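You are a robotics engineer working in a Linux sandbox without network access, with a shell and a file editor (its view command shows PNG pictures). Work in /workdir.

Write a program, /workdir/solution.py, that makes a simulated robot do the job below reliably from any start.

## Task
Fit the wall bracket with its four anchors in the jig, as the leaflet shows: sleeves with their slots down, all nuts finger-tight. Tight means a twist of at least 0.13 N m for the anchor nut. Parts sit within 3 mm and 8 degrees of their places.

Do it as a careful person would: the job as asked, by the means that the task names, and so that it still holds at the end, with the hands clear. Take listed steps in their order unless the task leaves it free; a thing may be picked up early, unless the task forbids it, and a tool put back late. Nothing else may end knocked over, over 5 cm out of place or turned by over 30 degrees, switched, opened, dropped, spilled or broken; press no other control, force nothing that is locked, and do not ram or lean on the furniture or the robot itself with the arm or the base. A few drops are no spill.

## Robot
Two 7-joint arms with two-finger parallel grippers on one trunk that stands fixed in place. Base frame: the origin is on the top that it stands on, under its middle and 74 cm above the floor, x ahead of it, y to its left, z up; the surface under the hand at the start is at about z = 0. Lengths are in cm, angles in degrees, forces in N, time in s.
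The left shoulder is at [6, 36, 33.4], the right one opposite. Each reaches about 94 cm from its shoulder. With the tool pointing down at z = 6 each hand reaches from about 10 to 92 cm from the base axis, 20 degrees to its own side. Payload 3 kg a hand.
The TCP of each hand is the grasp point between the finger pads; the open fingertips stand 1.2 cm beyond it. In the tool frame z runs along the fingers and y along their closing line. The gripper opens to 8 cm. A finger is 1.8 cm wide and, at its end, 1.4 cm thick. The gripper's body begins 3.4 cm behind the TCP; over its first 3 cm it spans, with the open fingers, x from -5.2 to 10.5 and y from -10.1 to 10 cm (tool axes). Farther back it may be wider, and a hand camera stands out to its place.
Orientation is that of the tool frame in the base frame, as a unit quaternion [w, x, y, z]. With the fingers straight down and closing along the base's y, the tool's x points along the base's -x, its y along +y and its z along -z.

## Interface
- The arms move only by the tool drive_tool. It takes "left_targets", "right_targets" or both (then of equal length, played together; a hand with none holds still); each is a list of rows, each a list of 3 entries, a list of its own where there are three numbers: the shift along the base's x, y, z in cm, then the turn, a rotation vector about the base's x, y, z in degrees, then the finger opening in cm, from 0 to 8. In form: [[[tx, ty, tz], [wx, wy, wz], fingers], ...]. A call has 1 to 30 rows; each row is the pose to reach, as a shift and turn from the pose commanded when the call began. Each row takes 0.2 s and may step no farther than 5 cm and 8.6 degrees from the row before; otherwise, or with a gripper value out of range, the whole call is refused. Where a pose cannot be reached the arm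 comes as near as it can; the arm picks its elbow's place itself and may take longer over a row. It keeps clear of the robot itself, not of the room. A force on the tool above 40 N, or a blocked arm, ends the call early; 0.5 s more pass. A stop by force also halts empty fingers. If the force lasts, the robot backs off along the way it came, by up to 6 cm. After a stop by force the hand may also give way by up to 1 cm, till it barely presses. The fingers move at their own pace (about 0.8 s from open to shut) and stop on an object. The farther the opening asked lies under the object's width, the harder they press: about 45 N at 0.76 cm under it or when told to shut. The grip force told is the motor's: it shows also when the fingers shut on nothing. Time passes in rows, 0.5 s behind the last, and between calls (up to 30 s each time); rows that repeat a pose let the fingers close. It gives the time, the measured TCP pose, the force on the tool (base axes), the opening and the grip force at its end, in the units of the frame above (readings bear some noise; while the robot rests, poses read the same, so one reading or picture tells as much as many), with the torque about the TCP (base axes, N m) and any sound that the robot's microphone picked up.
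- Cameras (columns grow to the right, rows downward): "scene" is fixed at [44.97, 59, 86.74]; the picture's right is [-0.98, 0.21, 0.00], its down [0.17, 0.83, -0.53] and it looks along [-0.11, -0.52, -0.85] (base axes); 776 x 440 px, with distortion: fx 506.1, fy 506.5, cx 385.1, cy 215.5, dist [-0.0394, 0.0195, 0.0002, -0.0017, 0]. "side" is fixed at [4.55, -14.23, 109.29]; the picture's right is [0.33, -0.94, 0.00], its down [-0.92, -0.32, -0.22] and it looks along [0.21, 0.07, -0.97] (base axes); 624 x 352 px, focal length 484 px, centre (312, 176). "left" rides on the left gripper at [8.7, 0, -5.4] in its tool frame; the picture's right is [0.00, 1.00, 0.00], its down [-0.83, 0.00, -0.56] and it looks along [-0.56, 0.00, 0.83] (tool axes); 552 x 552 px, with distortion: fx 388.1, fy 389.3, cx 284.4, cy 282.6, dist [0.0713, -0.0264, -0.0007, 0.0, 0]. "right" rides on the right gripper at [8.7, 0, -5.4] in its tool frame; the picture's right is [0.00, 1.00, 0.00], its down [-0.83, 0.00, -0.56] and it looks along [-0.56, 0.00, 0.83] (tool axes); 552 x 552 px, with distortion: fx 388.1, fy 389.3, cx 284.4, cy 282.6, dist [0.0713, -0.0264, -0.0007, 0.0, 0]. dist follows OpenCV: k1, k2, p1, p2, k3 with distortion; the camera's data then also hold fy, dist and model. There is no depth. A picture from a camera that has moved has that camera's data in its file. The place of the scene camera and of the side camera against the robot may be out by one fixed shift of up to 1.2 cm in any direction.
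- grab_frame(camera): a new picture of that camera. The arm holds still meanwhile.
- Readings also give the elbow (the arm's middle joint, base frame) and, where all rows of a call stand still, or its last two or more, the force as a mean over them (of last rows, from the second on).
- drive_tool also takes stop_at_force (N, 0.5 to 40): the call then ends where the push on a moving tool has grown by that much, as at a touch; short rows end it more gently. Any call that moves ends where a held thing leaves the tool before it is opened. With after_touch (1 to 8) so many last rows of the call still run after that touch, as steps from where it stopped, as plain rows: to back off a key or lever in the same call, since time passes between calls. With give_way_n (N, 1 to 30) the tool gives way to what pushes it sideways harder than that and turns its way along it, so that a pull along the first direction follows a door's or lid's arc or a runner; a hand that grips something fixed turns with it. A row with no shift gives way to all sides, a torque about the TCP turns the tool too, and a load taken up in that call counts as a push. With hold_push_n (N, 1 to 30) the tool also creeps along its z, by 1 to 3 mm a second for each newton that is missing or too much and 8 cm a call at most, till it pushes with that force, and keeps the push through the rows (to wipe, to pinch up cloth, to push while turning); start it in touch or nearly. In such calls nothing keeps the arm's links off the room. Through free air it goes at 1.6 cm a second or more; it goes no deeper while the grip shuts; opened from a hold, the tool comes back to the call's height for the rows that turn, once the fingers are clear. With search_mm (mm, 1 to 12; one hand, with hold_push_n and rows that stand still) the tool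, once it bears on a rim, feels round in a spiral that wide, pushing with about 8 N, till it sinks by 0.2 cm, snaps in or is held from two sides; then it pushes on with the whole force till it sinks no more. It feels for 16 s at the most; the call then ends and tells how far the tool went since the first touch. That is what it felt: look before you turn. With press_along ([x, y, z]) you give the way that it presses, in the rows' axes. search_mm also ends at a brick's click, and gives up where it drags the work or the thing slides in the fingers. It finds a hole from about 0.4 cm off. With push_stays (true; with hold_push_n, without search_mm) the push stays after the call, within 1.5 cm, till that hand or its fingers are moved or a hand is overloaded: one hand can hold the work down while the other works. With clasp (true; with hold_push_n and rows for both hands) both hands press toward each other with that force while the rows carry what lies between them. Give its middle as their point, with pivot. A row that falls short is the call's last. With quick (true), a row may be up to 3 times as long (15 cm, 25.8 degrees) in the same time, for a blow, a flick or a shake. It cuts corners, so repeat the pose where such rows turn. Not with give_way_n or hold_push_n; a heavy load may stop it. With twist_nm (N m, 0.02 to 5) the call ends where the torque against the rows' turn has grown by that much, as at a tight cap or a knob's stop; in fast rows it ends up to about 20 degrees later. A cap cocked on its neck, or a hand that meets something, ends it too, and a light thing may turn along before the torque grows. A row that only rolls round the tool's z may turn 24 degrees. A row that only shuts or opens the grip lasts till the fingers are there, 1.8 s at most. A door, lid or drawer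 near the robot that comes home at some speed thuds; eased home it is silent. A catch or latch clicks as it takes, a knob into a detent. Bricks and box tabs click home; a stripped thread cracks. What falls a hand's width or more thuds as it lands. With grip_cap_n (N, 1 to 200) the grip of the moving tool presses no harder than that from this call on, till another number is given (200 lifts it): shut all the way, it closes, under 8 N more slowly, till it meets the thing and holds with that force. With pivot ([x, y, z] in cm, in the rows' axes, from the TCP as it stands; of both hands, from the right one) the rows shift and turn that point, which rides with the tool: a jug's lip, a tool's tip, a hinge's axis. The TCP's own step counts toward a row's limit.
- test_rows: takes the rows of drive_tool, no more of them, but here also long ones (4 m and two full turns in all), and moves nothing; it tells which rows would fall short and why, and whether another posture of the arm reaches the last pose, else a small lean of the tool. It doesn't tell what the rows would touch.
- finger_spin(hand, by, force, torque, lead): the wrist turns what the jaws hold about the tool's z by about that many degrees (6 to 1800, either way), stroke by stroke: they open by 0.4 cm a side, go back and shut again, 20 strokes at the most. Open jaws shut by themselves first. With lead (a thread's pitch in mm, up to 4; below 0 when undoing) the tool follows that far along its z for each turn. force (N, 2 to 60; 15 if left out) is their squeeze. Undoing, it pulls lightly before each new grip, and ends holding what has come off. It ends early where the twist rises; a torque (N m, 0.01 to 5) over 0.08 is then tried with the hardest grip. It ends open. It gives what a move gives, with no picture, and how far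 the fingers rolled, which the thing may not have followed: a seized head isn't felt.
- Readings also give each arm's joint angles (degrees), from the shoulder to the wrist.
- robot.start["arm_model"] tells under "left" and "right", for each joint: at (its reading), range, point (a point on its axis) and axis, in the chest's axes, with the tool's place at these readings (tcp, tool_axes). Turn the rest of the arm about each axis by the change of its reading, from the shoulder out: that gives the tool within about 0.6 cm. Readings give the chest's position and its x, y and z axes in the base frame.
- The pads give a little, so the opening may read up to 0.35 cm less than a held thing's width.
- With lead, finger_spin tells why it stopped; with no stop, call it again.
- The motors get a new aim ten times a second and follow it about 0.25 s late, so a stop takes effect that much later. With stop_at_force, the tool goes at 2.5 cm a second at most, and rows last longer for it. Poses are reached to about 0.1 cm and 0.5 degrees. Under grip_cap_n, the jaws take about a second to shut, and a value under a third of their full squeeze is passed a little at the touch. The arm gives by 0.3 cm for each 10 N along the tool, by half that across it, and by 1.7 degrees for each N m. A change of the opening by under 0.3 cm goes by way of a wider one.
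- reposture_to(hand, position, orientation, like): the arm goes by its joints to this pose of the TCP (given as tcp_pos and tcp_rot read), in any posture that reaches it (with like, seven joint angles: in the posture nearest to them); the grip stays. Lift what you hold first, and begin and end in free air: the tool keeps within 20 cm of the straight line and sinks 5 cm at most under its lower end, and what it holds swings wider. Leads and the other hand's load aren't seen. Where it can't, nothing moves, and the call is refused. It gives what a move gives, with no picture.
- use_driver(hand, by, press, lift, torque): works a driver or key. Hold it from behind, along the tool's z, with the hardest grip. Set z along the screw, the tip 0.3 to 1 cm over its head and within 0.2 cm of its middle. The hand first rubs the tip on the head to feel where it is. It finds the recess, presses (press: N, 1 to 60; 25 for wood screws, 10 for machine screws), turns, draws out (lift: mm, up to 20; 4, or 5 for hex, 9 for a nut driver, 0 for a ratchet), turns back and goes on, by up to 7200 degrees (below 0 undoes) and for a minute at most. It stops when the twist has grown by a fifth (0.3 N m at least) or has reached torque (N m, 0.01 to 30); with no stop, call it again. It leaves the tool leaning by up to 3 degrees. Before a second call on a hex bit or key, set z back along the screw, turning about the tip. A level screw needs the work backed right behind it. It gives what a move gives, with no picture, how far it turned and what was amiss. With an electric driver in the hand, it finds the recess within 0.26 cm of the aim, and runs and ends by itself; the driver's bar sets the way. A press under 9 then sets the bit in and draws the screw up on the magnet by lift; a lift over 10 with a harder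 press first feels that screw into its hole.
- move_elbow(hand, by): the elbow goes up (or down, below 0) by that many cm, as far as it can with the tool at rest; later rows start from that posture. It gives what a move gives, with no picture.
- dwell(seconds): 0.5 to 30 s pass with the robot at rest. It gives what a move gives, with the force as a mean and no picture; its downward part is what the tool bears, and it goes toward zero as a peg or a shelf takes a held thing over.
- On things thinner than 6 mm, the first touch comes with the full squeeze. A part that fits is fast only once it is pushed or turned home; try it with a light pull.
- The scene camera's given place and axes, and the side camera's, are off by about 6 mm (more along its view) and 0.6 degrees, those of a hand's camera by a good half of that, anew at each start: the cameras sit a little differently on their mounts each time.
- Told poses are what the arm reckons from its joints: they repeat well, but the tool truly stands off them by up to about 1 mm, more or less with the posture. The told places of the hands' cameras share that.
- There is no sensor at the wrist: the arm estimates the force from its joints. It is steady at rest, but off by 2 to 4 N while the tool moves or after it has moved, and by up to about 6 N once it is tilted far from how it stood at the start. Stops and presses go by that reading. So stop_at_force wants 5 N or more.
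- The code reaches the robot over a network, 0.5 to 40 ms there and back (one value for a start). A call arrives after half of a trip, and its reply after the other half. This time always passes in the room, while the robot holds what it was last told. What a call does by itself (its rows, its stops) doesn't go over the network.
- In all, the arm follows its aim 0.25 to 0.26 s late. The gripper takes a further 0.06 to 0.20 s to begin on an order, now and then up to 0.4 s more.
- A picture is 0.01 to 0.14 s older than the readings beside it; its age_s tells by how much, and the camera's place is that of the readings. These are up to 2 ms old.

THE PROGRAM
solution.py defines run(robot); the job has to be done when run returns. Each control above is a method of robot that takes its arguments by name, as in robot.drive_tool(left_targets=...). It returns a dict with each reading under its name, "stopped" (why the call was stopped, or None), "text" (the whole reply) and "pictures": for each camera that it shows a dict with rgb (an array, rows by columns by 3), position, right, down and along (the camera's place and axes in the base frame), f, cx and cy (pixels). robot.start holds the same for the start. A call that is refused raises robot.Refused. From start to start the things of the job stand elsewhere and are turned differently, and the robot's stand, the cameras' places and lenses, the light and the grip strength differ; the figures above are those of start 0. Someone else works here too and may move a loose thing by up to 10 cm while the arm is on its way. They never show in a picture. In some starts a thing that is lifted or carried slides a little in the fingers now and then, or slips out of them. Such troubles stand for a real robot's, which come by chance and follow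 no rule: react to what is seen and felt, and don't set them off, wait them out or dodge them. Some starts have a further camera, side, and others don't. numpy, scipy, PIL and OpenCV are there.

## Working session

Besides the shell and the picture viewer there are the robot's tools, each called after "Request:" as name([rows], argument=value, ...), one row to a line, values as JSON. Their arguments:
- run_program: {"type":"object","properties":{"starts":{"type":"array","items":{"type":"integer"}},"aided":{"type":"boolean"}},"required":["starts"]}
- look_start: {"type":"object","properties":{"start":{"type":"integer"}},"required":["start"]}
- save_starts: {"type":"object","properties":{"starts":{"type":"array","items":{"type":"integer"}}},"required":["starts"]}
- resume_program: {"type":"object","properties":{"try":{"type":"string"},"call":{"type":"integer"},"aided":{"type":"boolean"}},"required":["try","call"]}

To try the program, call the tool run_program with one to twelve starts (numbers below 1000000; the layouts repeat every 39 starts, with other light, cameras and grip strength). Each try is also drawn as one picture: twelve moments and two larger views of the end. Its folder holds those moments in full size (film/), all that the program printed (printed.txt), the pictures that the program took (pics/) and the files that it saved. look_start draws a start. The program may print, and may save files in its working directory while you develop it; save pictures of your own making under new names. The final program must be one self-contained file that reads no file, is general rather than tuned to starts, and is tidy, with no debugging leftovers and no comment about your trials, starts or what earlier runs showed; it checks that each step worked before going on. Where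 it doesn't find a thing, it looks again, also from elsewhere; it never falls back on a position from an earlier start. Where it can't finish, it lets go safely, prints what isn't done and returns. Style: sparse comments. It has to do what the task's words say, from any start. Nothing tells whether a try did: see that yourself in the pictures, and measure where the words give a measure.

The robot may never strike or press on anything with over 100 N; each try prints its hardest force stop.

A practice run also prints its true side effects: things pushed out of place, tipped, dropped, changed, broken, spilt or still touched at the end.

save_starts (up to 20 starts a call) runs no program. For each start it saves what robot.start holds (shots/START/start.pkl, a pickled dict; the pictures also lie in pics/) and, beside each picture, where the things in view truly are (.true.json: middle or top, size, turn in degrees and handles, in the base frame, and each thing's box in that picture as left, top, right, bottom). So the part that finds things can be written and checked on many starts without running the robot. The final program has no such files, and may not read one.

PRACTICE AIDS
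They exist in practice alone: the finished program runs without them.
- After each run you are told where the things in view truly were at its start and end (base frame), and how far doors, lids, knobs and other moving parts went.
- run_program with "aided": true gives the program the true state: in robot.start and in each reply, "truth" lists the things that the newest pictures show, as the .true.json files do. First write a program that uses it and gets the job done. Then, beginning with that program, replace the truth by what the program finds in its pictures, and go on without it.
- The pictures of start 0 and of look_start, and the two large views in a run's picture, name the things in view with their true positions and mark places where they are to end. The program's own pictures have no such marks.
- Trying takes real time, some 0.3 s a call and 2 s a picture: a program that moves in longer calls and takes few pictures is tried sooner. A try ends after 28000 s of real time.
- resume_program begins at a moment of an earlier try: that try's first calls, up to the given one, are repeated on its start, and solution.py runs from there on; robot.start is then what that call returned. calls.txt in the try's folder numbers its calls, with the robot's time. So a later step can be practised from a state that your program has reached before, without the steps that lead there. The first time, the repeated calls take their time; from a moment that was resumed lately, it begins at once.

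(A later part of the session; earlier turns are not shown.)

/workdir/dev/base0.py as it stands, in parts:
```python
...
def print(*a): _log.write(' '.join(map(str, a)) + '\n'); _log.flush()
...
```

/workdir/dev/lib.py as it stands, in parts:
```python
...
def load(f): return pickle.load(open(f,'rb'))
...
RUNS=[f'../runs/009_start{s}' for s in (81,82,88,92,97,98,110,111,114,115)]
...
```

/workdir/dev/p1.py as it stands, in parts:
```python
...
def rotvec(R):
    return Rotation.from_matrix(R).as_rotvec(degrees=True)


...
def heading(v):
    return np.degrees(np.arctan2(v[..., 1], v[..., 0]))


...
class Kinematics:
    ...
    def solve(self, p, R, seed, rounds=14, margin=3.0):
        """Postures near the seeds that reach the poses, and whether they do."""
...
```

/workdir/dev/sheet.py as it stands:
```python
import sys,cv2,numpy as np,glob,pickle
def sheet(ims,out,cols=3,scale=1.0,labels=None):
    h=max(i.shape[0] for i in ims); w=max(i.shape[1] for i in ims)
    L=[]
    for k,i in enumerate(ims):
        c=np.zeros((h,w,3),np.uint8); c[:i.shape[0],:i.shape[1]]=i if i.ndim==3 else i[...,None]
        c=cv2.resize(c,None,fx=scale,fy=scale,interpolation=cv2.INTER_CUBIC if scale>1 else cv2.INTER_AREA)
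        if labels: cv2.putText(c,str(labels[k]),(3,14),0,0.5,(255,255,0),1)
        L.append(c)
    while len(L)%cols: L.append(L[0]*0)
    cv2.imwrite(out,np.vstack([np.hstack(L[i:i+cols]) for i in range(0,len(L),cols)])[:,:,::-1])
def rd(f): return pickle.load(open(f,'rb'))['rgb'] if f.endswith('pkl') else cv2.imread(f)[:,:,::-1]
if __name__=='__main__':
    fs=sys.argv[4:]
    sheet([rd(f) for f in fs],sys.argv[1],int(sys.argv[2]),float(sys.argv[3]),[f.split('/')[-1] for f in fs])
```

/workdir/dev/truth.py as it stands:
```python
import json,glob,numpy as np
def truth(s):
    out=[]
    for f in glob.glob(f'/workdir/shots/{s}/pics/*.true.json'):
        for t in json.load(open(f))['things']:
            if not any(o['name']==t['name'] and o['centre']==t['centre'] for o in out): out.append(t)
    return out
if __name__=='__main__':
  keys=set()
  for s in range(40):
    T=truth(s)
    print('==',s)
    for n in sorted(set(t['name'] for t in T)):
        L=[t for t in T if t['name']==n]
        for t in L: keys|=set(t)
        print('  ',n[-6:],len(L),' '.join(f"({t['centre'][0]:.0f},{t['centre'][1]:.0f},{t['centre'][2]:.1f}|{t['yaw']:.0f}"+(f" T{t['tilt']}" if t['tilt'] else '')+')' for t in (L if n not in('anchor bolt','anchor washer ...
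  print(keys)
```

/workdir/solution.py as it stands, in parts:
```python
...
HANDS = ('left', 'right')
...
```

View /workdir/start0/pics/000_scene.png

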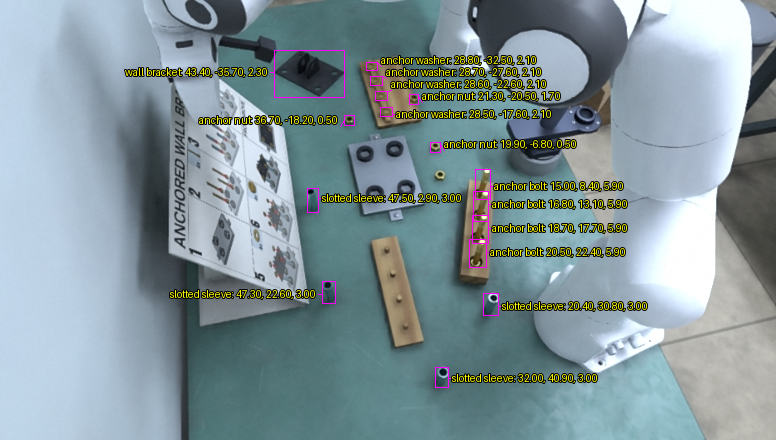

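```bash
cd /workdir/dev; cat > lay.py <<'EOF'
from truth import truth
for s in range(39):
    T=truth(s); o=[]
    for n,c in (('bolt block','R'),('wall bracket','B'),('slotted sleeve','s'),('anchor nut','n'),('anchor washer','w')):
        L=[t for t in T if t['name']==n]
        if n=='anchor washer': L=[L[0],L[-1]] if L else []
        o+= [f"{c}({t['centre'][0]:.0f},{t['centre'][1]:.0f}"+(f",z{t['centre'][2]:.1f}" if (c=='n' and t['centre'][2]>.55) or (c=='s' and abs(t['centre'][2]-3)>.1) else '')+(f",T{t['tilt']}" if t['tilt'] else '')+')' for t in L]
    print(s,' '.join(o))
print(set(t['name'] for s in range(39) for t in truth(s)))
EOF
python3 lay.py
```

```text
0 B(43,-36) s(48,3) s(32,41) s(20,31) s(47,23) n(21,-20,z1.7) n(20,-7) n(37,-18) w(28,-18) w(29,-32)
1 B(44,-3) s(45,37,z4.2) s(44,13) s(26,5,z4.2) s(31,23) n(18,22) n(13,14) n(46,-14) w(27,-11) w(32,-25)
2 B(40,-22) s(29,10) s(23,38) s(32,-6,z4.2) s(38,9) n(20,-14) n(32,5,z1.7) n(33,0,z1.7) w(30,-21) w(30,-36)
3 B(43,-8) s(48,26) s(18,25) s(35,49) s(48,13) n(31,6,z0.8,T18) n(23,-20) n(22,9) w(16,8) w(17,-7)
4 B(47,-12) s(45,54) s(36,31,z0.8,T90) s(16,46) s(40,35) n(41,29) n(19,-21) n(37,-14) w(17,6) w(25,-6)
5 B(41,-15) s(32,60) s(42,55) s(23,10) s(19,27) n(21,15) n(52,4) n(34,6,T180) w(28,1) w(28,-14)
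6 B(50,-20) s(42,13) s(40,50) s(38,43,z4.2) s(23,4) n(34,-13) n(41,-8) n(40,-17) w(13,-8) w(21,-20)
7 B(43,-29) s(38,31) s(14,24) s(26,16) s(40,15) n(28,2,z1.7) n(16,4) n(4,-14) w(25,-14) w(30,-28)
8 B(44,-1) s(40,35) s(45,38) s(43,51) s(16,41) n(16,-22) n(33,3) n(14,22) w(20,3) w(24,-11)
9 B(44,-5) s(41,27) s(24,4) s(30,8,z4.2) s(39,45) n(47,10) n(7,-21) n(46,-21) w(29,-10) w(28,-25)
10 B(42,-8) s(37,42,z0.8,T90) s(29,13,z4.2) s(41,32) s(33,11,z4.2) n(44,-24) n(31,5,z1.7) n(54,-20) w(22,-7) w(19,-22)
11 B(43,-8) s(15,26) s(34,21,z4.2) s(49,33) s(22,18) n(22,12) n(47,27) n(38,-19) w(29,-1) w(31,-16)
12 B(36,-35) s(33,31) s(34,8) s(16,-0) s(40,-9) n(24,-18) n(33,-18) n(28,-11,z1.7) w(26,-30) w(27,-45)
13 B(47,-24) s(38,18) s(24,12) s(41,8) s(40,28) n(28,-35) n(39,-7) n(19,9) w(33,-9) w(33,-24)
14 B(41,-3) s(17,47) s(22,29) s(18,56) s(40,18) n(25,26,z1.0,T90) n(15,16) n(21,17) w(21,-2) w(23,-17)
15 B(42,-7) s(18,52) s(15,43) s(42,55) s(27,60) n(17,6) n(26,22,z1.7) n(34,21,z1.7) w(29,-1) w(30,-16)
16 B(41,3) s(42,42) s(23,24) s(24,17) s(20,23) n(17,14) n(29,-19) n(32,21,z1.7) w(16,6) w(20,-9)
17 B(39,-21) s(44,13) s(30,50) s(24,12) s(36,-6) n(17,13) n(40,6) n(14,1) w(29,-10) w(29,-25)
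18 B(43,-3) s(43,26) s(43,52) s(19,53) s(37,11,z4.2) n(19,11) n(35,16,z1.7) n(29,20,z1.7) w(31,-4) w(32,-19)
19 B(42,-43) s(32,-7,z4.2) s(26,0) s(20,-4) s(17,-4) n(33,-15,z1.7) n(22,-10) n(17,-13) w(23,-32) w(24,-47)
20 B(54,-21) s(41,40) s(42,22,z0.8,T90) s(30,48) s(22,4) n(36,-20) n(21,10) n(38,-9) w(21,-12) w(23,-27)
21 B(42,-34) s(28,6,z4.2) s(31,-5,z4.2) s(41,15) s(46,9) n(48,-3) n(17,1) n(34,-1,z1.7) w(23,-16) w(27,-30)
22 B(40,-16) s(39,55) s(28,58) s(42,25) s(14,15) n(7,20) n(38,12) n(28,-26) w(21,-2) w(16,-16)
23 B(42,-6) s(45,14) s(42,7) s(27,19) s(33,15,z4.2) n(15,2) n(39,-18) n(18,11) w(29,-11) w(30,-26)
24 B(56,-12) s(20,56) s(19,38) s(43,30) s(39,45,z4.2) n(45,13) n(24,2) n(39,2) w(31,-5) w(29,-20)
25 B(43,-7) s(21,40) s(43,11) s(21,17) s(35,51) n(41,26) n(45,6) n(28,-12) w(17,8) w(18,-7)
26 B(44,-26) s(21,16) s(29,37,z0.8,T90) s(39,46) s(34,16,z4.2) n(15,-19) n(38,10,z1.7) n(26,11,z1.7) w(32,-10) w(33,-24)
27 B(47,-32) s(26,4,z4.2) s(23,14) s(42,28) s(40,34) n(42,0) n(24,-22) n(28,-45) w(35,-24) w(34,-38)
28 B(43,-16) s(48,28) s(48,15) s(19,36) s(18,33) n(33,-1) n(45,22) n(16,24) w(24,2) w(18,-12)
29 B(42,-16) s(32,25,z4.2) s(31,38) s(42,18) s(17,35) n(50,-4) n(8,-18) n(30,-23) w(28,2) w(26,-13)
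30 B(42,-26) s(34,1) s(30,-14,z4.2) s(31,8) s(47,7) n(45,-42) n(16,-25) n(40,-40) w(23,-32) w(25,-47)
31 B(40,-12) s(30,32) s(22,14) s(46,38) s(15,24) n(44,10) n(12,-12) n(30,9,z1.7) w(30,-9) w(31,-24)
32 B(44,-17) s(45,41,z0.8,T90) s(46,27) s(23,49) s(33,7,z4.2) n(20,8) n(2,-11) n(35,-32) w(28,-9) w(31,-24)
33 B(42,-27) s(48,3) s(33,-8,z4.2) s(44,25) s(39,14,z0.8,T90) n(40,-52) n(18,-9) n(22,-16) w(29,-30) w(29,-45)
34 B(39,-33) s(30,38) s(36,22,z4.2) s(42,2) s(23,11) n(36,10) n(47,-4) n(32,1,z1.7) w(28,-21) w(29,-36)
35 B(47,-12) s(16,48) s(25,18) s(32,10,z4.2) s(42,40) n(21,13) n(38,2) n(9,-11) w(30,-3) w(30,-18)
36 B(42,-32) s(22,-0) s(36,9,z0.8,T90) s(42,27) s(28,-20,z4.2) n(30,-2,z1.0,T90) n(31,-12,z1.7) n(19,-5) w(24,-32) w(28,-46)
37 B(51,-30) s(28,39) s(39,39,z0.8,T90) s(48,-5) s(27,-13) n(30,0,z1.7) n(35,-32) n(18,-16) w(29,-20) w(29,-35)
38 B(41,-17) s(20,31) s(44,38) s(42,12) s(19,35) n(17,23) n(17,4) n(24,-25) w(28,2) w(28,-12)
{'slotted sleeve', 'anchor washer', 'anchor bolt', 'wall bracket', 'anchor nut'}
```

```bash
cd /workdir; ls runs/007_start39 | head -50; cat dev/e5.py | head -70; grep -n -i -B2 -A6 "spin" runs/007_start39/log.txt runs/007_start39/printed.txt | cut -c1-330 | tail -70
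```

```text
calls.txt
film
film.png
log.txt
pics
printed.txt
snap_001_right_pre.pkl
snap_002_right_grip.pkl
snap_003_right_held.pkl
snap_004_right_over.pkl
snap_005_right_touch.pkl
snap_006_right_spun.pkl
snap_007_right_spun.pkl
snap_008_right_spun.pkl
snap_009_right_spun.pkl
snap_010_right_pre.pkl
snap_011_right_grip.pkl
snap_012_right_held.pkl
snap_013_right_over.pkl
snap_014_right_touch.pkl
snap_015_right_spun.pkl
snap_016_right_spun.pkl
snap_017_right_spun.pkl
snap_018_right_spun.pkl
snap_019_right.pkl
solution.py
J = np.array([32.02, -2.05]); S = [J + [a * 3.2, b * 5.2] for a, b in ((-1, -1), (1, -1), (-1, 1), (1, 1))]
def tr(b, name, near):
    T = [t for t in b.last.get('truth', []) if name in t['name'] and np.hypot(*(np.array(t['centre'][:2]) - near[:2])) < 2.5]
    print('   TRUTH', [(t['centre'], t['yaw'], t['tilt'], t['foot_top_z']) for t in T])
def pick(b, h, p, yaw, pitch=0, g=4, up=20, shut=0, pics=True, **kw):
    R = ori(yaw, pitch); p = np.array(p, float)
    b.go(h, [p[0], p[1], up], R, g, quiet=True)
    b.go(h, p + [0, 0, 3.5], hold=1, quiet=True); pics and b.snap(h, '_pre')
    b.go(h, p, stop_at_force=10)
    b.go(h, g=shut, **kw); pics and b.snap(h, '_grip')
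    b.go(h, [p[0], p[1], up], hold=1); b.snap(h, '_held')
def put(b, h, xy, z0, z1, yaw, pitch=0, g=3.2, up=20, name='', search=True):
    R = ori(yaw, pitch)
    b.go(h, [*xy, up], R, quiet=True)
    b.go(h, [*xy, z0 + 0.5], hold=2); b.snap(h, '_over')
    r = b.go(h, [*xy, z1 - 0.5], step=0.5, stop_at_force=7)
    print('   reached', b.pose(h)[0], 'want', z1)
    if b.pose(h)[0][2] > z1 + 0.3 and search:
        b.snap(h, '_stuck'); tr(b, name, xy)
        r = b.call('drive_tool', **{h + '_targets': [[[0, 0, 0], [0, 0, 0], b.cmd[h][2]]] * 3}, hold_push_n=10, search_mm=4, press_along=[0, 0, -1])
        b.cmd[h][:2] = b.pose(h)
        print('   reached', b.pose(h)[0], 'want', z1)
    b.snap(h, '_in'); tr(b, name, xy)
    b.go(h, g=g); b.go(h, [*xy, max(z1 + 4, 13)], hold=1); b.snap(h, '_out'); tr(b, name, xy)
    b.go(h, [*xy, up], quiet=True)


def run(robot):
    b = Bot(robot); h = 'right'
    b.go(h, [35, -10, 19])
    for k, (p, yw) in enumerate([((19.9, -6.8, .5), 18), ((36.7, -18.2, .5), 57)]):
        print('== nut', k)
        pick(b, h, [p[0], p[1], p[2] + .75], yw, g=4, up=18, grip_cap_n=200)
        xy = S[k] + [[0, 0], [.12, 0], [0, 0]][k]
        b.go(h, [*xy, 18], ori(40)); b.go(h, [*xy, 12.4], hold=2); b.snap(h, '_over')
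        b.go(h, [*xy, 11], step=.3, stop_at_force=6); b.snap(h, '_touch'); tr(b, 'nut', xy)
        for i in range(4):
            r = b.call('finger_spin', hand=h, by=[360, 720, 1800, 1800][i] if k != 1 else 1800, lead=1.75, **({'torque': .2} if k else {}))
            print('spin', r['clock'], b.pose(h)[0], r[h + '_finger_gap'], r[h + '_ft_force'], r[h + '_wrist_torque'], r[h + '_joint angles'], b.dt)
            b.snap(h, '_spun'); tr(b, 'nut', xy)
        b.cmd[h] = list(b.pose(h)) + [r[h + '_finger_gap']]
        b.go(h, g=3.4); b.go(h, [*xy, 18])
    b.look(h, [32, -2, 9], 20, 0, 20)
runs/007_start39/log.txt-14-snap 5 right _touch dt 1.2
runs/007_start39/log.txt-15-   TRUTH [([28.9, -7.2, 11.0], 70.0, 0, [10.5, 11.5])]
runs/007_start39/log.txt:16:   >> finger_spin ['fingers rolled: 360.0', 'strokes: 4']
runs/007_start39/log.txt:17:spin 267.3 [28.78 -7.2  11.58] 2.96 [0.7, -0.5, -0.5] [0.09, -0.11, 0.02] [-19.2, -8.3, 75.9, 161.2, 21.8, 22.7, -4.2] 28.065213441848755
runs/007_start39/log.txt-18-snap 6 right _spun dt 1.6
runs/007_start39/log.txt-19-   TRUTH [([28.8, -7.2, 10.8], 71.0, 0, [10.3, 11.3])]
runs/007_start39/log.txt:20:   >> finger_spin ['fingers rolled: 720.0', 'strokes: 6']
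runs/007_start39/log.txt:21:spin 317.6 [28.77 -7.21 11.18] 2.96 [0.5, -0.2, -0.6] [-0.09, -0.19, 0.15] [-4.9, -3.3, 58.5, 161.8, 7.8, 20.5, 6.3] 68.0674409866333
runs/007_start39/log.txt-22-snap 7 right _spun dt 1.7
runs/007_start39/log.txt-23-   TRUTH [([28.8, -7.2, 10.5], 70.0, 0, [10.0, 11.0])]
runs/007_start39/log.txt:24:   >> finger_spin ['fingers rolled: 1030.0', 'strokes: 7']
runs/007_start39/log.txt:25:spin 383.2 [28.68 -7.2  10.99] 2.96 [-0.2, -0.7, -1.3] [-0.02, -0.23, 0.02] [-29.7, -12.6, 89.0, 160.3, 33.5, 24.0, 118.1] 93.27650904655457
runs/007_start39/log.txt-26-snap 8 right _spun dt 1.6
runs/007_start39/log.txt-27-   TRUTH [([28.7, -7.3, 10.1], 120.0, 1, [9.5, 10.6])]
runs/007_start39/log.txt:28:   >> finger_spin ['fingers rolled: 42.0', 'strokes: 4', 'stopped: it turns too hard, or the strokes slip, at about 0.38 N m']
runs/007_start39/log.txt:29:spin 428.9 [28.62 -7.23 10.86] 5.0 [0.5, -0.8, -2.8] [0.07, -0.07, 0.02] [0.1, -2.1, 52.9, 162.1, 4.1, 19.6, -59.4] 44.330662965774536
runs/007_start39/log.txt-30-snap 9 right _spun dt 1.5
runs/007_start39/log.txt-31-   TRUTH [([28.7, -7.4, 10.0], 106.0, 1, [9.5, 10.6])]
runs/007_start39/log.txt-32-go right [28.62 -7.23 10.86] g3.4 err [0. 0. 0.] [0. 0. 0.] F [0.8, -1.1, -3.0] gap 3.4 0.1 t 429.9 dt 0.5
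runs/007_start39/log.txt-33-go right [28.82 -7.25 18.  ] g3.4 err [0.04 0.   0.04] [ 0.16  0.03 -0.  ] F [1.1, 0.0, -0.7] gap 3.4 0.0 t 430.8 dt 0.5
runs/007_start39/log.txt-34-== nut 1
runs/007_start39/log.txt-35-snap 10 right _pre dt 1.0
--
runs/007_start39/log.txt-46-snap 14 right _touch dt 1.2
runs/007_start39/log.txt-47-   TRUTH [([35.4, -7.3, 11.1], -50.0, 0, [10.5, 11.6])]
runs/007_start39/log.txt:48:   >> finger_spin ['fingers rolled: 90.0', 'strokes: 2', 'stopped: the grip shut on nothing']
runs/007_start39/log.txt:49:spin 463.9 [35.26 -7.24 11.54] 0.0 [0.6, -0.7, -0.5] [0.01, -0.12, 0.08] [-31.9, 11.4, 71.4, 153.5, -25.6, 24.9, -67.6] 18.194299697875977
runs/007_start39/log.txt-50-snap 15 right _spun dt 1.4
runs/007_start39/log.txt-51-   TRUTH []
runs/007_start39/log.txt:52:   >> finger_spin ['fingers rolled: 0.0', 'strokes: 0', 'stopped: the jaws are shut, and hold nothing']
runs/007_start39/log.txt:53:spin 466.0 [35.26 -7.24 11.54] 0.0 [0.9, -0.5, -0.7] [-0.01, -0.09, 0.1] [-31.9, 11.4, 71.4, 153.5, -25.6, 24.9, -67.6] 1.1202714443206787
runs/007_start39/log.txt-54-snap 16 right _spun dt 1.0
runs/007_start39/log.txt-55-   TRUTH []
runs/007_start39/log.txt:56:   >> finger_spin ['fingers rolled: 0.0', 'strokes: 0', 'stopped: the jaws are shut, and hold nothing']
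runs/007_start39/log.txt:57:spin 468.1 [35.26 -7.24 11.54] 0.0 [0.5, -0.7, -0.6] [0.0, -0.09, 0.09] [-31.9, 11.4, 71.4, 153.5, -25.6, 24.9, -67.6] 0.9837839603424072
runs/007_start39/log.txt-58-snap 17 right _spun dt 1.1
runs/007_start39/log.txt-59-   TRUTH []
runs/007_start39/log.txt:60:   >> finger_spin ['fingers rolled: 0.0', 'strokes: 0', 'stopped: the jaws are shut, and hold nothing']
runs/007_start39/log.txt:61:spin 470.2 [35.26 -7.24 11.54] 0.0 [0.4, -0.9, -0.5] [0.0, -0.11, 0.08] [-31.9, 11.4, 71.4, 153.5, -25.6, 24.9, -67.6] 0.9692564010620117
runs/007_start39/log.txt-62-snap 18 right _spun dt 1.1
runs/007_start39/log.txt-63-   TRUTH []
runs/007_start39/log.txt-64-go right [35.26 -7.24 11.54] g3.4 err [0. 0. 0.] [0. 0. 0.] F [0.4, -0.5, -0.6] gap 3.4 0.1 t 471.4 dt 0.6
runs/007_start39/log.txt-65-go right [35.34 -7.25 18.  ] g3.4 err [-0.06  0.02 -0.03] [-0.   0.  -0.1] F [-0.9, -1.1, -1.3] gap 3.4 0.0 t 472.5 dt 0.6
runs/007_start39/log.txt-66-go right [33.39 -2.   20.33] g3.4 err [-0.04  0.03 -0.01] [-0.13  0.15 -0.09] F [0.1, -0.4, -1.2] gap 3.4 0.0 t 477.1 dt 2.3
runs/007_start39/log.txt-67-snap 19 right  dt 1.1
```

```bash
cd /workdir; tail -25 runs/007_start39/calls.txt | cut -c1-200; tail -30 runs/009_start81/log.txt | cut -c1-200; python3 - <<'EOF'
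import pickle
S=pickle.load(open('/workdir/shots/39/start.pkl','rb'))
print(S.keys()); print(S['arm_model']['left'])
EOF
```

```text
204 432.7 s drive_tool
205 434.4 s drive_tool
206 434.4 s grab_frame
207 436.4 s drive_tool
208 437.3 s drive_tool
209 437.3 s grab_frame
210 439.2 s drive_tool
211 439.3 s grab_frame
212 440.4 s drive_tool
213 441.9 s drive_tool
214 442.0 s grab_frame
215 443.3 s drive_tool
216 443.4 s grab_frame
217 463.9 s finger_spin
218 463.9 s grab_frame
219 466.0 s finger_spin
220 466.0 s grab_frame
221 468.1 s finger_spin
222 468.1 s grab_frame
223 470.2 s finger_spin
224 470.2 s grab_frame
225 471.4 s drive_tool
226 472.5 s drive_tool
227 477.1 s drive_tool
228 477.1 s grab_frame
   >> drive_tool ["right hand out of reach, approached as far as the arm can: row 2 (row 2: the arm would meet the robot's body; short by 0.5 cm and 0.0 degrees)", 'stops so far: 1, the hardest at 40 
go right [ 40.04 -29.99  10.78] g2.4 err [0.01 0.01 3.85] [0.   0.05 0.  ] F [3.6, 0.1, 1.7] gap 2.44 0.0 t 1093.8 dt 1.1
   >> drive_tool ["right hand out of reach, approached as far as the arm can: row 2 (row 2: the arm would meet the robot's body; short by 0.5 cm and 0.0 degrees)", 'stops so far: 1, the hardest at 40 
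go right [ 40.04 -29.99  10.78] g2.4 err [0.01 0.01 3.85] [0.   0.05 0.  ] F [3.7, 0.3, 2.1] gap 2.44 0.0 t 1094.7 dt 1.1
   >> drive_tool ["right hand out of reach, approached as far as the arm can: row 2 (row 2: the arm would meet the robot's body; short by 0.5 cm and 0.0 degrees)", 'stops so far: 1, the hardest at 40 
go right [ 40.04 -29.99  10.78] g2.4 err [0.01 0.01 3.85] [0.   0.05 0.  ] F [3.2, 0.5, 2.0] gap 2.44 0.0 t 1095.6 dt 1.2
   >> drive_tool ["right hand out of reach, approached as far as the arm can: row 2 (row 2: the arm would meet the robot's body; short by 0.5 cm and 0.0 degrees)", 'stops so far: 1, the hardest at 40 
go right [ 40.04 -29.99  10.78] g2.4 err [0.01 0.01 3.85] [0.   0.05 0.  ] F [3.2, 0.5, 2.0] gap 2.44 0.0 t 1096.5 dt 1.2
   >> drive_tool ["right hand out of reach, approached as far as the arm can: row 2 (row 2: the arm would meet the robot's body; short by 0.5 cm and 0.0 degrees)", 'stops so far: 1, the hardest at 40 
go right [ 40.04 -29.99  10.78] g2.4 err [0.01 0.01 3.85] [0.   0.05 0.  ] F [3.4, -0.2, 2.2] gap 2.44 0.0 t 1097.4 dt 1.1
   >> drive_tool ["right hand out of reach, approached as far as the arm can: row 2 (row 2: the arm would meet the robot's body; short by 0.5 cm and 0.0 degrees)", 'stops so far: 1, the hardest at 40 
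go right [ 40.04 -29.99  10.78] g2.4 err [0.01 0.01 3.85] [0.   0.05 0.  ] F [3.4, -0.3, 3.1] gap 2.44 0.0 t 1098.3 dt 1.3
   >> drive_tool ["right hand out of reach, approached as far as the arm can: row 2 (row 2: the arm would meet the robot's body; short by 0.5 cm and 0.0 degrees)", 'stops so far: 1, the hardest at 40 
go right [ 40.04 -29.99  10.78] g2.4 err [0.01 0.01 3.85] [0.   0.05 0.  ] F [3.6, -0.3, 2.8] gap 2.44 0.0 t 1099.3 dt 1.2
   >> drive_tool ["right hand out of reach, approached as far as the arm can: row 2 (row 2: the arm would meet the robot's body; short by 0.5 cm and 0.0 degrees)", 'stops so far: 1, the hardest at 40 
go right [ 40.04 -29.99  10.78] g2.4 err [0.01 0.01 3.85] [0.   0.05 0.  ] F [3.9, -0.3, 2.8] gap 2.44 0.0 t 1100.2 dt 1.8
   >> drive_tool ["right hand out of reach, approached as far as the arm can: row 2 (row 2: the arm would meet the robot's body; short by 0.5 cm and 0.0 degrees)", 'stops so far: 1, the hardest at 40 
go right [ 40.04 -29.99  10.78] g2.4 err [0.01 0.01 3.85] [0.   0.05 0.  ] F [3.6, -0.2, 2.9] gap 2.44 0.1 t 1101.1 dt 1.1
   >> drive_tool ["right hand out of reach, approached as far as the arm can: row 2 (row 2: the arm would meet the robot's body; short by 0.5 cm and 0.0 degrees)", 'stops so far: 1, the hardest at 40 
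go right [ 40.04 -29.99  10.78] g2.4 err [0.01 0.01 3.85] [0.   0.05 0.  ] F [3.2, -0.3, 3.1] gap 2.44 0.0 t 1102.0 dt 1.1
   >> drive_tool ["right hand out of reach, approached as far as the arm can: row 2 (row 2: the arm would meet the robot's body; short by 0.5 cm and 0.0 degrees)", 'stops so far: 1, the hardest at 40 
go right [ 40.04 -29.99  10.78] g2.4 err [0.01 0.01 3.85] [0.   0.05 0.  ] F [3.3, -0.2, 3.0] gap 2.44 0.1 t 1102.9 dt 1.1
   >> drive_tool ["right hand out of reach, approached as far as the arm can: row 2 (row 2: the arm would meet the robot's body; short by 0.5 cm and 0.0 degrees)", 'stops so far: 1, the hardest at 40 
go right [ 40.04 -29.99  10.78] g2.4 err [0.01 0.01 3.85] [0.   0.05 0.  ] F [2.7, 0.0, 3.4] gap 2.44 0.1 t 1103.8 dt 1.1
   >> drive_tool ["right hand out of reach, approached as far as the arm can: row 2 (row 2: the arm would meet the robot's body; short by 0.5 cm and 0.0 degrees)", 'stops so far: 1, the hardest at 40 
go right [ 40.04 -29.99  10.78] g2.4 err [0.01 0.01 3.85] [0.   0.05 0.  ] F [2.4, 0.3, 3.6] gap 2.44 0.0 t 1104.8 dt 1.1
   >> drive_tool ["right hand out of reach, approached as far as the arm can: row 2 (row 2: the arm would meet the robot's body; short by 0.5 cm and 0.0 degrees)", 'stops so far: 1, the hardest at 40 
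go right [ 40.04 -29.99  10.78] g2.4 err [0.01 0.01 3.85] [0.   0.05 0.  ] F [2.2, 0.3, 3.5] gap 2.44 0.1 t 1105.7 dt 1.0
   >> drive_tool ["right hand out of reach, approached as far as the arm can: row 2 (row 2: the arm would meet the robot's body; short by 0.5 cm and 0.0 degrees)", 'stops so far: 1, the hardest at 40 
go right [ 40.04 -29.99  10.78] g2.4 err [0.01 0.01 3.85] [0.   0.05 0.  ] F [2.2, 0.4, 3.7] gap 2.44 0.1 t 1106.6 dt 1.1
dict_keys(['stopped', 'text', 'clock', 'left_tcp_pos', 'left_tcp_rot', 'left_ft_force', 'left_wrist_torque', 'left_finger_gap', 'left_grasp_force', 'left_joint angles', 'left_elbow', 'right_tcp_pos', 'right_tcp_rot', 'right_ft_force', 'right_wrist_torque', 'right_finger_gap', 'right_grasp_force', 'right_joint angles', 'right_elbow', 'chest position', 'chest axes', 'pictures', 'arm_model'])
{'at': [40.57, 20.9, 1.3, 87.29, -0.49, 71.79, 41.98], 'range': [[-164.0, 164.0], [-99.0, 99.0], [-164.0, 164.0], [6.0, 174.0], [-164.0, 164.0], [-33.0, 179.0], [-209.0, 119.0]], 'point': [[6.0, 36.0, 0.0], [6.0, 36.0, 0.0], [14.56, 28.67, 29.52], [20.3, 23.51, 26.58], [49.39, -2.54, 22.43], [49.39, -2.54, 22.43], [55.94, -8.42, 11.73]], 'axis': [[0.0, 0.0, -1.0], [0.6504, 0.7596, 0.0], [-0.271, 0.2321, -0.9342], [0.6664, 0.7456, -0.0081], [-0.7067, 0.635, 0.3122], [0.6684, 0.7438, 0.0], [-0.0002, 0.0002, 1.0]], 'slides': [False, False, False, False, False, False, False], 'tcp': [55.94, -8.43, 1.73], 'tool_axes': [[-1.0, -0.0007, -0.0002], [-0.0006, 1.0, -0.0002], [0.0002, -0.0002, -1.0]]}
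```

```bash
cd /workdir; df -h . | tail -1; du -sh runs; ls runs/007_start39/pics | head -12; python3 - <<'EOF'
import pickle,cv2,glob,numpy as np
p=pickle.load(open('/workdir/runs/007_start39/snap_003_right_held.pkl','rb'))
print({k:v for k,v in p.items() if k not in('rgb','truth')})
for f in sorted(glob.glob('/workdir/runs/007_start39/pics/*right.png')):
    im=cv2.imread(f)[:,:,::-1]
    if im.shape==p['rgb'].shape and np.abs(im.astype(int)-p['rgb']).mean()<1: print(f,np.abs(im.astype(int)-p['rgb']).max())
print(p['truth'][:3])
EOF
cat runs/007_start39/printed.txt | head; grep -h "repo" runs/009_start82/log.txt | head -12 | cut -c1-200
```

```text
/dev/vda        252G  3.0G   79G   4% /
1.3G	runs
214_right.json
214_right.png
217_right.json
217_right.png
219_right.json
219_right.png
222_right.json
222_right.png
224_right.json
224_right.png
227_right.json
227_right.png
{'position': array([11.69, -9.58, 23.45]), 'right': array([-0.3131,  0.9497, -0.0038]), 'down': array([0.7862, 0.2615, 0.5598]), 'along': array([ 0.5327,  0.1722, -0.8286]), 'f': 388.1, 'cx': 284.4, 'cy': 282.6, 'fy': 389.3, 'dist': array([ 0.0713, -0.0264, -0.0007,  0.    ,  0.    ]), 'model': 'radial', 'age_s': 0.053, 'tcp': (array([19.85, -6.88, 18.04]), array([[-0.95002692, -0.31216509, -0.00134316],
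       [-0.31215708,  0.95002092, -0.00426768],
       [ 0.00260825, -0.00363513, -0.99998999]])), 'clock': 236.4, 'gap': 1.84}
/workdir/runs/007_start39/pics/219_right.png 0
[{'name': 'wall bracket', 'centre': [32.1, -2.0, 11.1], 'size': [14.0, 9.6, 4.6], 'yaw': -90.0, 'tilt': 0, 'foot_top_z': [8.8, 13.4]}, {'name': 'anchor bolt', 'centre': [35.2, 3.2, 5.9], 'size': [1.9, 2.2, 9.4], 'yaw': -90.0, 'tilt': 0, 'foot_top_z': [1.2, 10.6]}, {'name': 'slotted sleeve', 'centre': [28.8, -7.3, 5.8], 'size': [1.6, 1.6, 6.0], 'yaw': 60.0, 'tilt': 0, 'foot_top_z': [2.8, 8.8]}]
repo right [-47. -38.   2. 141.   1.  77.  -1.] [-46.0, -37.7, 0.8, 141.0, 0.4, 76.5, -0.5] err [-0.07  0.01 -0.06] [-0.15 -0.06 -0.03] T 2.4 dt 1.7
repo left [ 37.   5.  -4. 104.  19. 101.  32.] [35.9, 4.4, -2.7, 104.1, 18.4, 100.5, 31.9] err [ 0.04  0.02 -0.01] [-0.11 -0.33  0.03] T 1.5 dt 0.9
repo left [ 37. -27.  -2. 170.  -2.  37. -89.] [37.9, -27.5, -3.4, 170.2, -2.7, 37.2, -88.2] err [-0.02 -0.06  0.  ] [ 0.05 -0.1  -0.26] T 5.2 dt 3.9
repo left [ 34. -27.   1. 170.   1.  37. -21.] [33.0, -27.3, 2.5, 170.1, 1.7, 37.2, -21.2] err [ 0.01 -0.04 -0.03] [ 0.1  -0.05 -0.06] T 2.3 dt 1.5
repo left [ 35. -27.  -1. 170.  -0.  37.  50.] [34.1, -27.2, 1.2, 169.9, 0.8, 37.5, 49.7] err [ 0.   -0.04 -0.03] [0.21 0.14 0.14] T 2.4 dt 2.4
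repo left [ 33. -27.   3. 170.   2.  37. 109.] [31.8, -27.3, 4.0, 170.0, 2.9, 37.5, 108.3] err [-0.02 -0.02 -0.03] [0.25 0.05 0.18] T 2.2 dt 1.7
repo left [  37.  -27.   -2.  170.   -2.   37. -189.] [39.0, -27.5, -5.0, 170.2, -3.4, 37.3, -187.7] err [-0.02 -0.01 -0.02] [-0.32  0.13  0.05] T 7.7 dt 5.4
repo left [ 35.   5.   0. 135.  -0.  75.   0.] [29.6, 5.4, 5.3, 134.7, -0.3, 75.1, 0.2] err [ 0.02  0.04 -0.08] [-0.04  0.29  0.1 ] T 5.1 dt 3.6
repo left [ 15. -26.  -4. 159.  29.  62.  49.] [14.9, -25.5, -4.4, 159.3, 29.2, 62.5, 48.9] err [-0.02 -0.01  0.01] [-0.28  0.18  0.01] T 1.9 dt 1.3
repo left [ 37.  11.  -3. 106.  15.  86.  30.] [37.1, 11.0, -2.8, 105.5, 15.4, 86.6, 30.3] err [ 0.01  0.01 -0.04] [0.16 0.18 0.2 ] T 2.5 dt 1.3
repo left [ 22.  -2.  -2. 121.   9.  86.  17.] [28.8, -1.4, -8.8, 120.9, 8.9, 86.2, 17.7] err [0.04 0.04 0.02] [-0.03  0.07  0.36] T 1.3 dt 0.8
repo left [  2.  -7.  -0. 127.   1.  87.   2.] [2.1, -6.7, 0.1, 126.7, 1.3, 86.9, 1.9] err [ 0.03  0.03 -0.03] [-0.2  -0.04  0.17] T 1.3 dt 1.0
```

```bash
cd /workdir/dev; cat > t.py <<'EOF'
from lib import *
for run in RUNS[:4]+['../runs/007_start39','../runs/006_start39']:
  for h in HANDS:
    D=[];A=[]
    for f in sorted(glob.glob(f'{run}/snap_*{h}*.pkl')):
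        p=load(f); t,R=p['tcp']; told=np.array([p['right'],p['down'],p['along']]).T; rot=Rotation.from_matrix(told@CAMERA_AXES.T).as_matrix()
        D.append((p['position']-t)@rot); A.append(rotvec(R.T@rot))
    if D: print(run,h,len(D),np.round(np.mean(D,0),3).tolist(),np.round(np.std(D,0),3).tolist(),np.round(np.mean(A,0),2),np.round(np.std(A,0),2))
EOF
python3 t.py; grep -c . ../runs/006_start39/log.txt; grep -A1 "snap" ../runs/006_start39/log.txt | head -20 | cut -c1-200
```

```text
../runs/009_start81 left 26 [8.714, 0.029, -5.423] [0.063, 0.085, 0.052] [-0.02  0.05 -0.04] [0.04 0.06 0.05]
../runs/009_start81 right 12 [8.653, -0.026, -5.382] [0.043, 0.043, 0.017] [-0.01  0.04 -0.05] [0.04 0.04 0.05]
../runs/009_start82 left 18 [8.648, 0.045, -5.512] [0.051, 0.064, 0.02] [-0.01  0.03 -0.02] [0.06 0.05 0.04]
../runs/009_start82 right 12 [8.671, -0.044, -5.386] [0.052, 0.056, 0.016] [-0.03  0.02 -0.03] [0.05 0.04 0.05]
../runs/009_start88 left 17 [8.741, -0.084, -5.443] [0.085, 0.071, 0.034] [0.05 0.08 0.01] [0.06 0.06 0.03]
../runs/009_start88 right 14 [8.715, 0.04, -5.362] [0.054, 0.06, 0.034] [ 0.02  0.1  -0.02] [0.07 0.04 0.05]
../runs/009_start92 left 18 [8.651, 0.031, -5.452] [0.035, 0.047, 0.021] [-0.    0.05  0.  ] [0.05 0.05 0.04]
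../runs/009_start92 right 12 [8.672, -0.029, -5.381] [0.028, 0.038, 0.019] [0.   0.05 0.01] [0.06 0.06 0.04]
../runs/007_start39 right 19 [8.666, -0.037, -5.374] [0.051, 0.036, 0.018] [-0.02  0.06 -0.01] [0.05 0.04 0.04]
../runs/006_start39 left 17 [8.666, 0.094, -5.448] [0.029, 0.016, 0.014] [ 0.01  0.07 -0.02] [0.05 0.03 0.06]
../runs/006_start39 right 77 [8.651, -0.043, -5.371] [0.05, 0.021, 0.014] [ 0.    0.06 -0.03] [0.05 0.04 0.05]
470
snap 1 right _held dt 1.3
go right [28.82 -7.25 11.3 ] g0 err [ 0.03 -0.02 -0.02] [ 0.12 -0.11  0.15] F [0.4, -2.0, -1.4] gap 1.12 39.3 t 18.2 dt 1.6
--
snap 2 right _over dt 1.8
   >> drive_tool ["stopped in row 4 (right hand): the force on the tool changed by as much as was asked; the commanded pose now lies on the row's line, as far along as the tool got"]
--
snap 3 right _in dt 1.3
   TRUTH [([28.9, -7.2, 5.9], -91.0, 1, [1.2, 10.6])]
--
snap 4 right _out dt 1.3
   TRUTH [([28.8, -7.2, 5.9], -90.0, 0, [1.2, 10.6])]
--
snap 5 right _held dt 1.7
go right [35.22 -7.25 11.3 ] g0 err [-0.06 -0.06 -0.03] [-0.32  0.36 -0.45] F [0.1, 1.1, -0.8] gap 1.12 38.8 t 33.9 dt 2.1
--
snap 6 right _over dt 1.4
   >> drive_tool ["stopped in row 4 (right hand): the force on the tool changed by as much as was asked; the commanded pose now lies on the row's line, as far along as the tool got"]
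--
snap 7 right _in dt 1.7
   TRUTH [([35.3, -7.2, 5.9], -151.0, 0, [1.2, 10.6])]
```

```bash
cd /workdir/dev; cat > t.py <<'EOF'
from lib import *
np.set_printoptions(precision=3)
for run in RUNS[:4]+['../runs/006_start39']:
  for h in HANDS:
    D=[];Rs=[];Ts=[]
    for f in sorted(glob.glob(f'{run}/snap_*{h}*.pkl')):
        p=load(f); t,R=p['tcp']; told=np.array([p['right'],p['down'],p['along']]).T; rot=Rotation.from_matrix(told@CAMERA_AXES.T).as_matrix()
        D.append(p['position']-t); Rs.append(rot); Ts.append(t)
    D=np.array(D);Rs=np.array(Rs)
    A=np.concatenate([Rs,np.tile(np.eye(3),(len(D),1,1))],2).reshape(-1,6); b=(D-Rs@CAMERA_AT).ravel()
    x=np.linalg.solve(A.T@A+1e-3*np.eye(6),A.T@b); print(run,h,x,'res',np.std((A@x-b).reshape(-1,3),0))
    if run==RUNS[2] and h=='left':
        for t,d,r in zip(Ts,D,Rs): print(t,d-r@CAMERA_AT,round(heading(r[:,0])))
EOF
python3 t.py
```

```text
../runs/009_start81 left [-0.016  0.002  0.08   0.042  0.096  0.111] res [0.016 0.015 0.012]
../runs/009_start81 right [-0.01   0.004  0.067  0.056 -0.044  0.018] res [0.011 0.019 0.01 ]
../runs/009_start82 left [-0.011  0.001  0.056  0.106  0.066  0.122] res [0.014 0.016 0.016]
../runs/009_start82 right [-0.015  0.003  0.045  0.01  -0.087  0.009] res [0.015 0.015 0.014]
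../runs/009_start88 left [-0.009  0.003  0.097 -0.044 -0.124  0.15 ] res [0.018 0.015 0.012]
[42.14  4.   38.64] [-0.102 -0.126  0.042] 180
[32.    7.77 19.  ] [-0.038 -0.151  0.058] 42
[31.98  7.75 18.95] [-0.035 -0.12   0.069] 113
[32.    7.76 19.  ] [-0.012 -0.14   0.064] -177
[31.98  7.76 18.95] [-0.014 -0.101  0.058] -117
[31.95  7.77 19.01] [-0.04  -0.133  0.072] -57
[36.05  3.35 18.01] [-0.073 -0.116  0.068] 133
[36.35 11.82 24.04] [-0.061 -0.144  0.061] -137
[23.86 16.57 15.98] [-0.04  -0.144  0.044] 132
[46.34  7.79 31.24] [-0.122 -0.118  0.063] -180
[46.31 23.79 31.18] [-0.085 -0.104  0.059] -180
[46.27 39.78 31.22] [-0.085 -0.119  0.055] -180
[46.24 55.79 31.24] [-0.096 -0.129  0.054] -180
[28.07 55.77 30.62] [-0.103 -0.113  0.064] 180
[28.13 39.76 30.6 ] [-0.084 -0.124  0.062] -180
[28.16 23.72 30.66] [-0.108 -0.123  0.038] 180
[28.09  7.71 30.6 ] [-0.067 -0.084  0.071] 180
../runs/009_start88 right [-0.013  0.002  0.057 -0.086  0.051  0.023] res [0.014 0.019 0.022]
../runs/009_start92 left [-0.017  0.006  0.093  0.082  0.039  0.106] res [0.012 0.015 0.017]
../runs/009_start92 right [-0.02  -0.001  0.076  0.007 -0.051  0.038] res [0.011 0.018 0.017]
../runs/006_start39 left [-0.004  0.016  0.074  0.024  0.083  0.1  ] res [0.008 0.013 0.012]
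../runs/006_start39 right [-0.012  0.007  0.124  0.066 -0.031  0.075] res [0.015 0.016 0.014]
```

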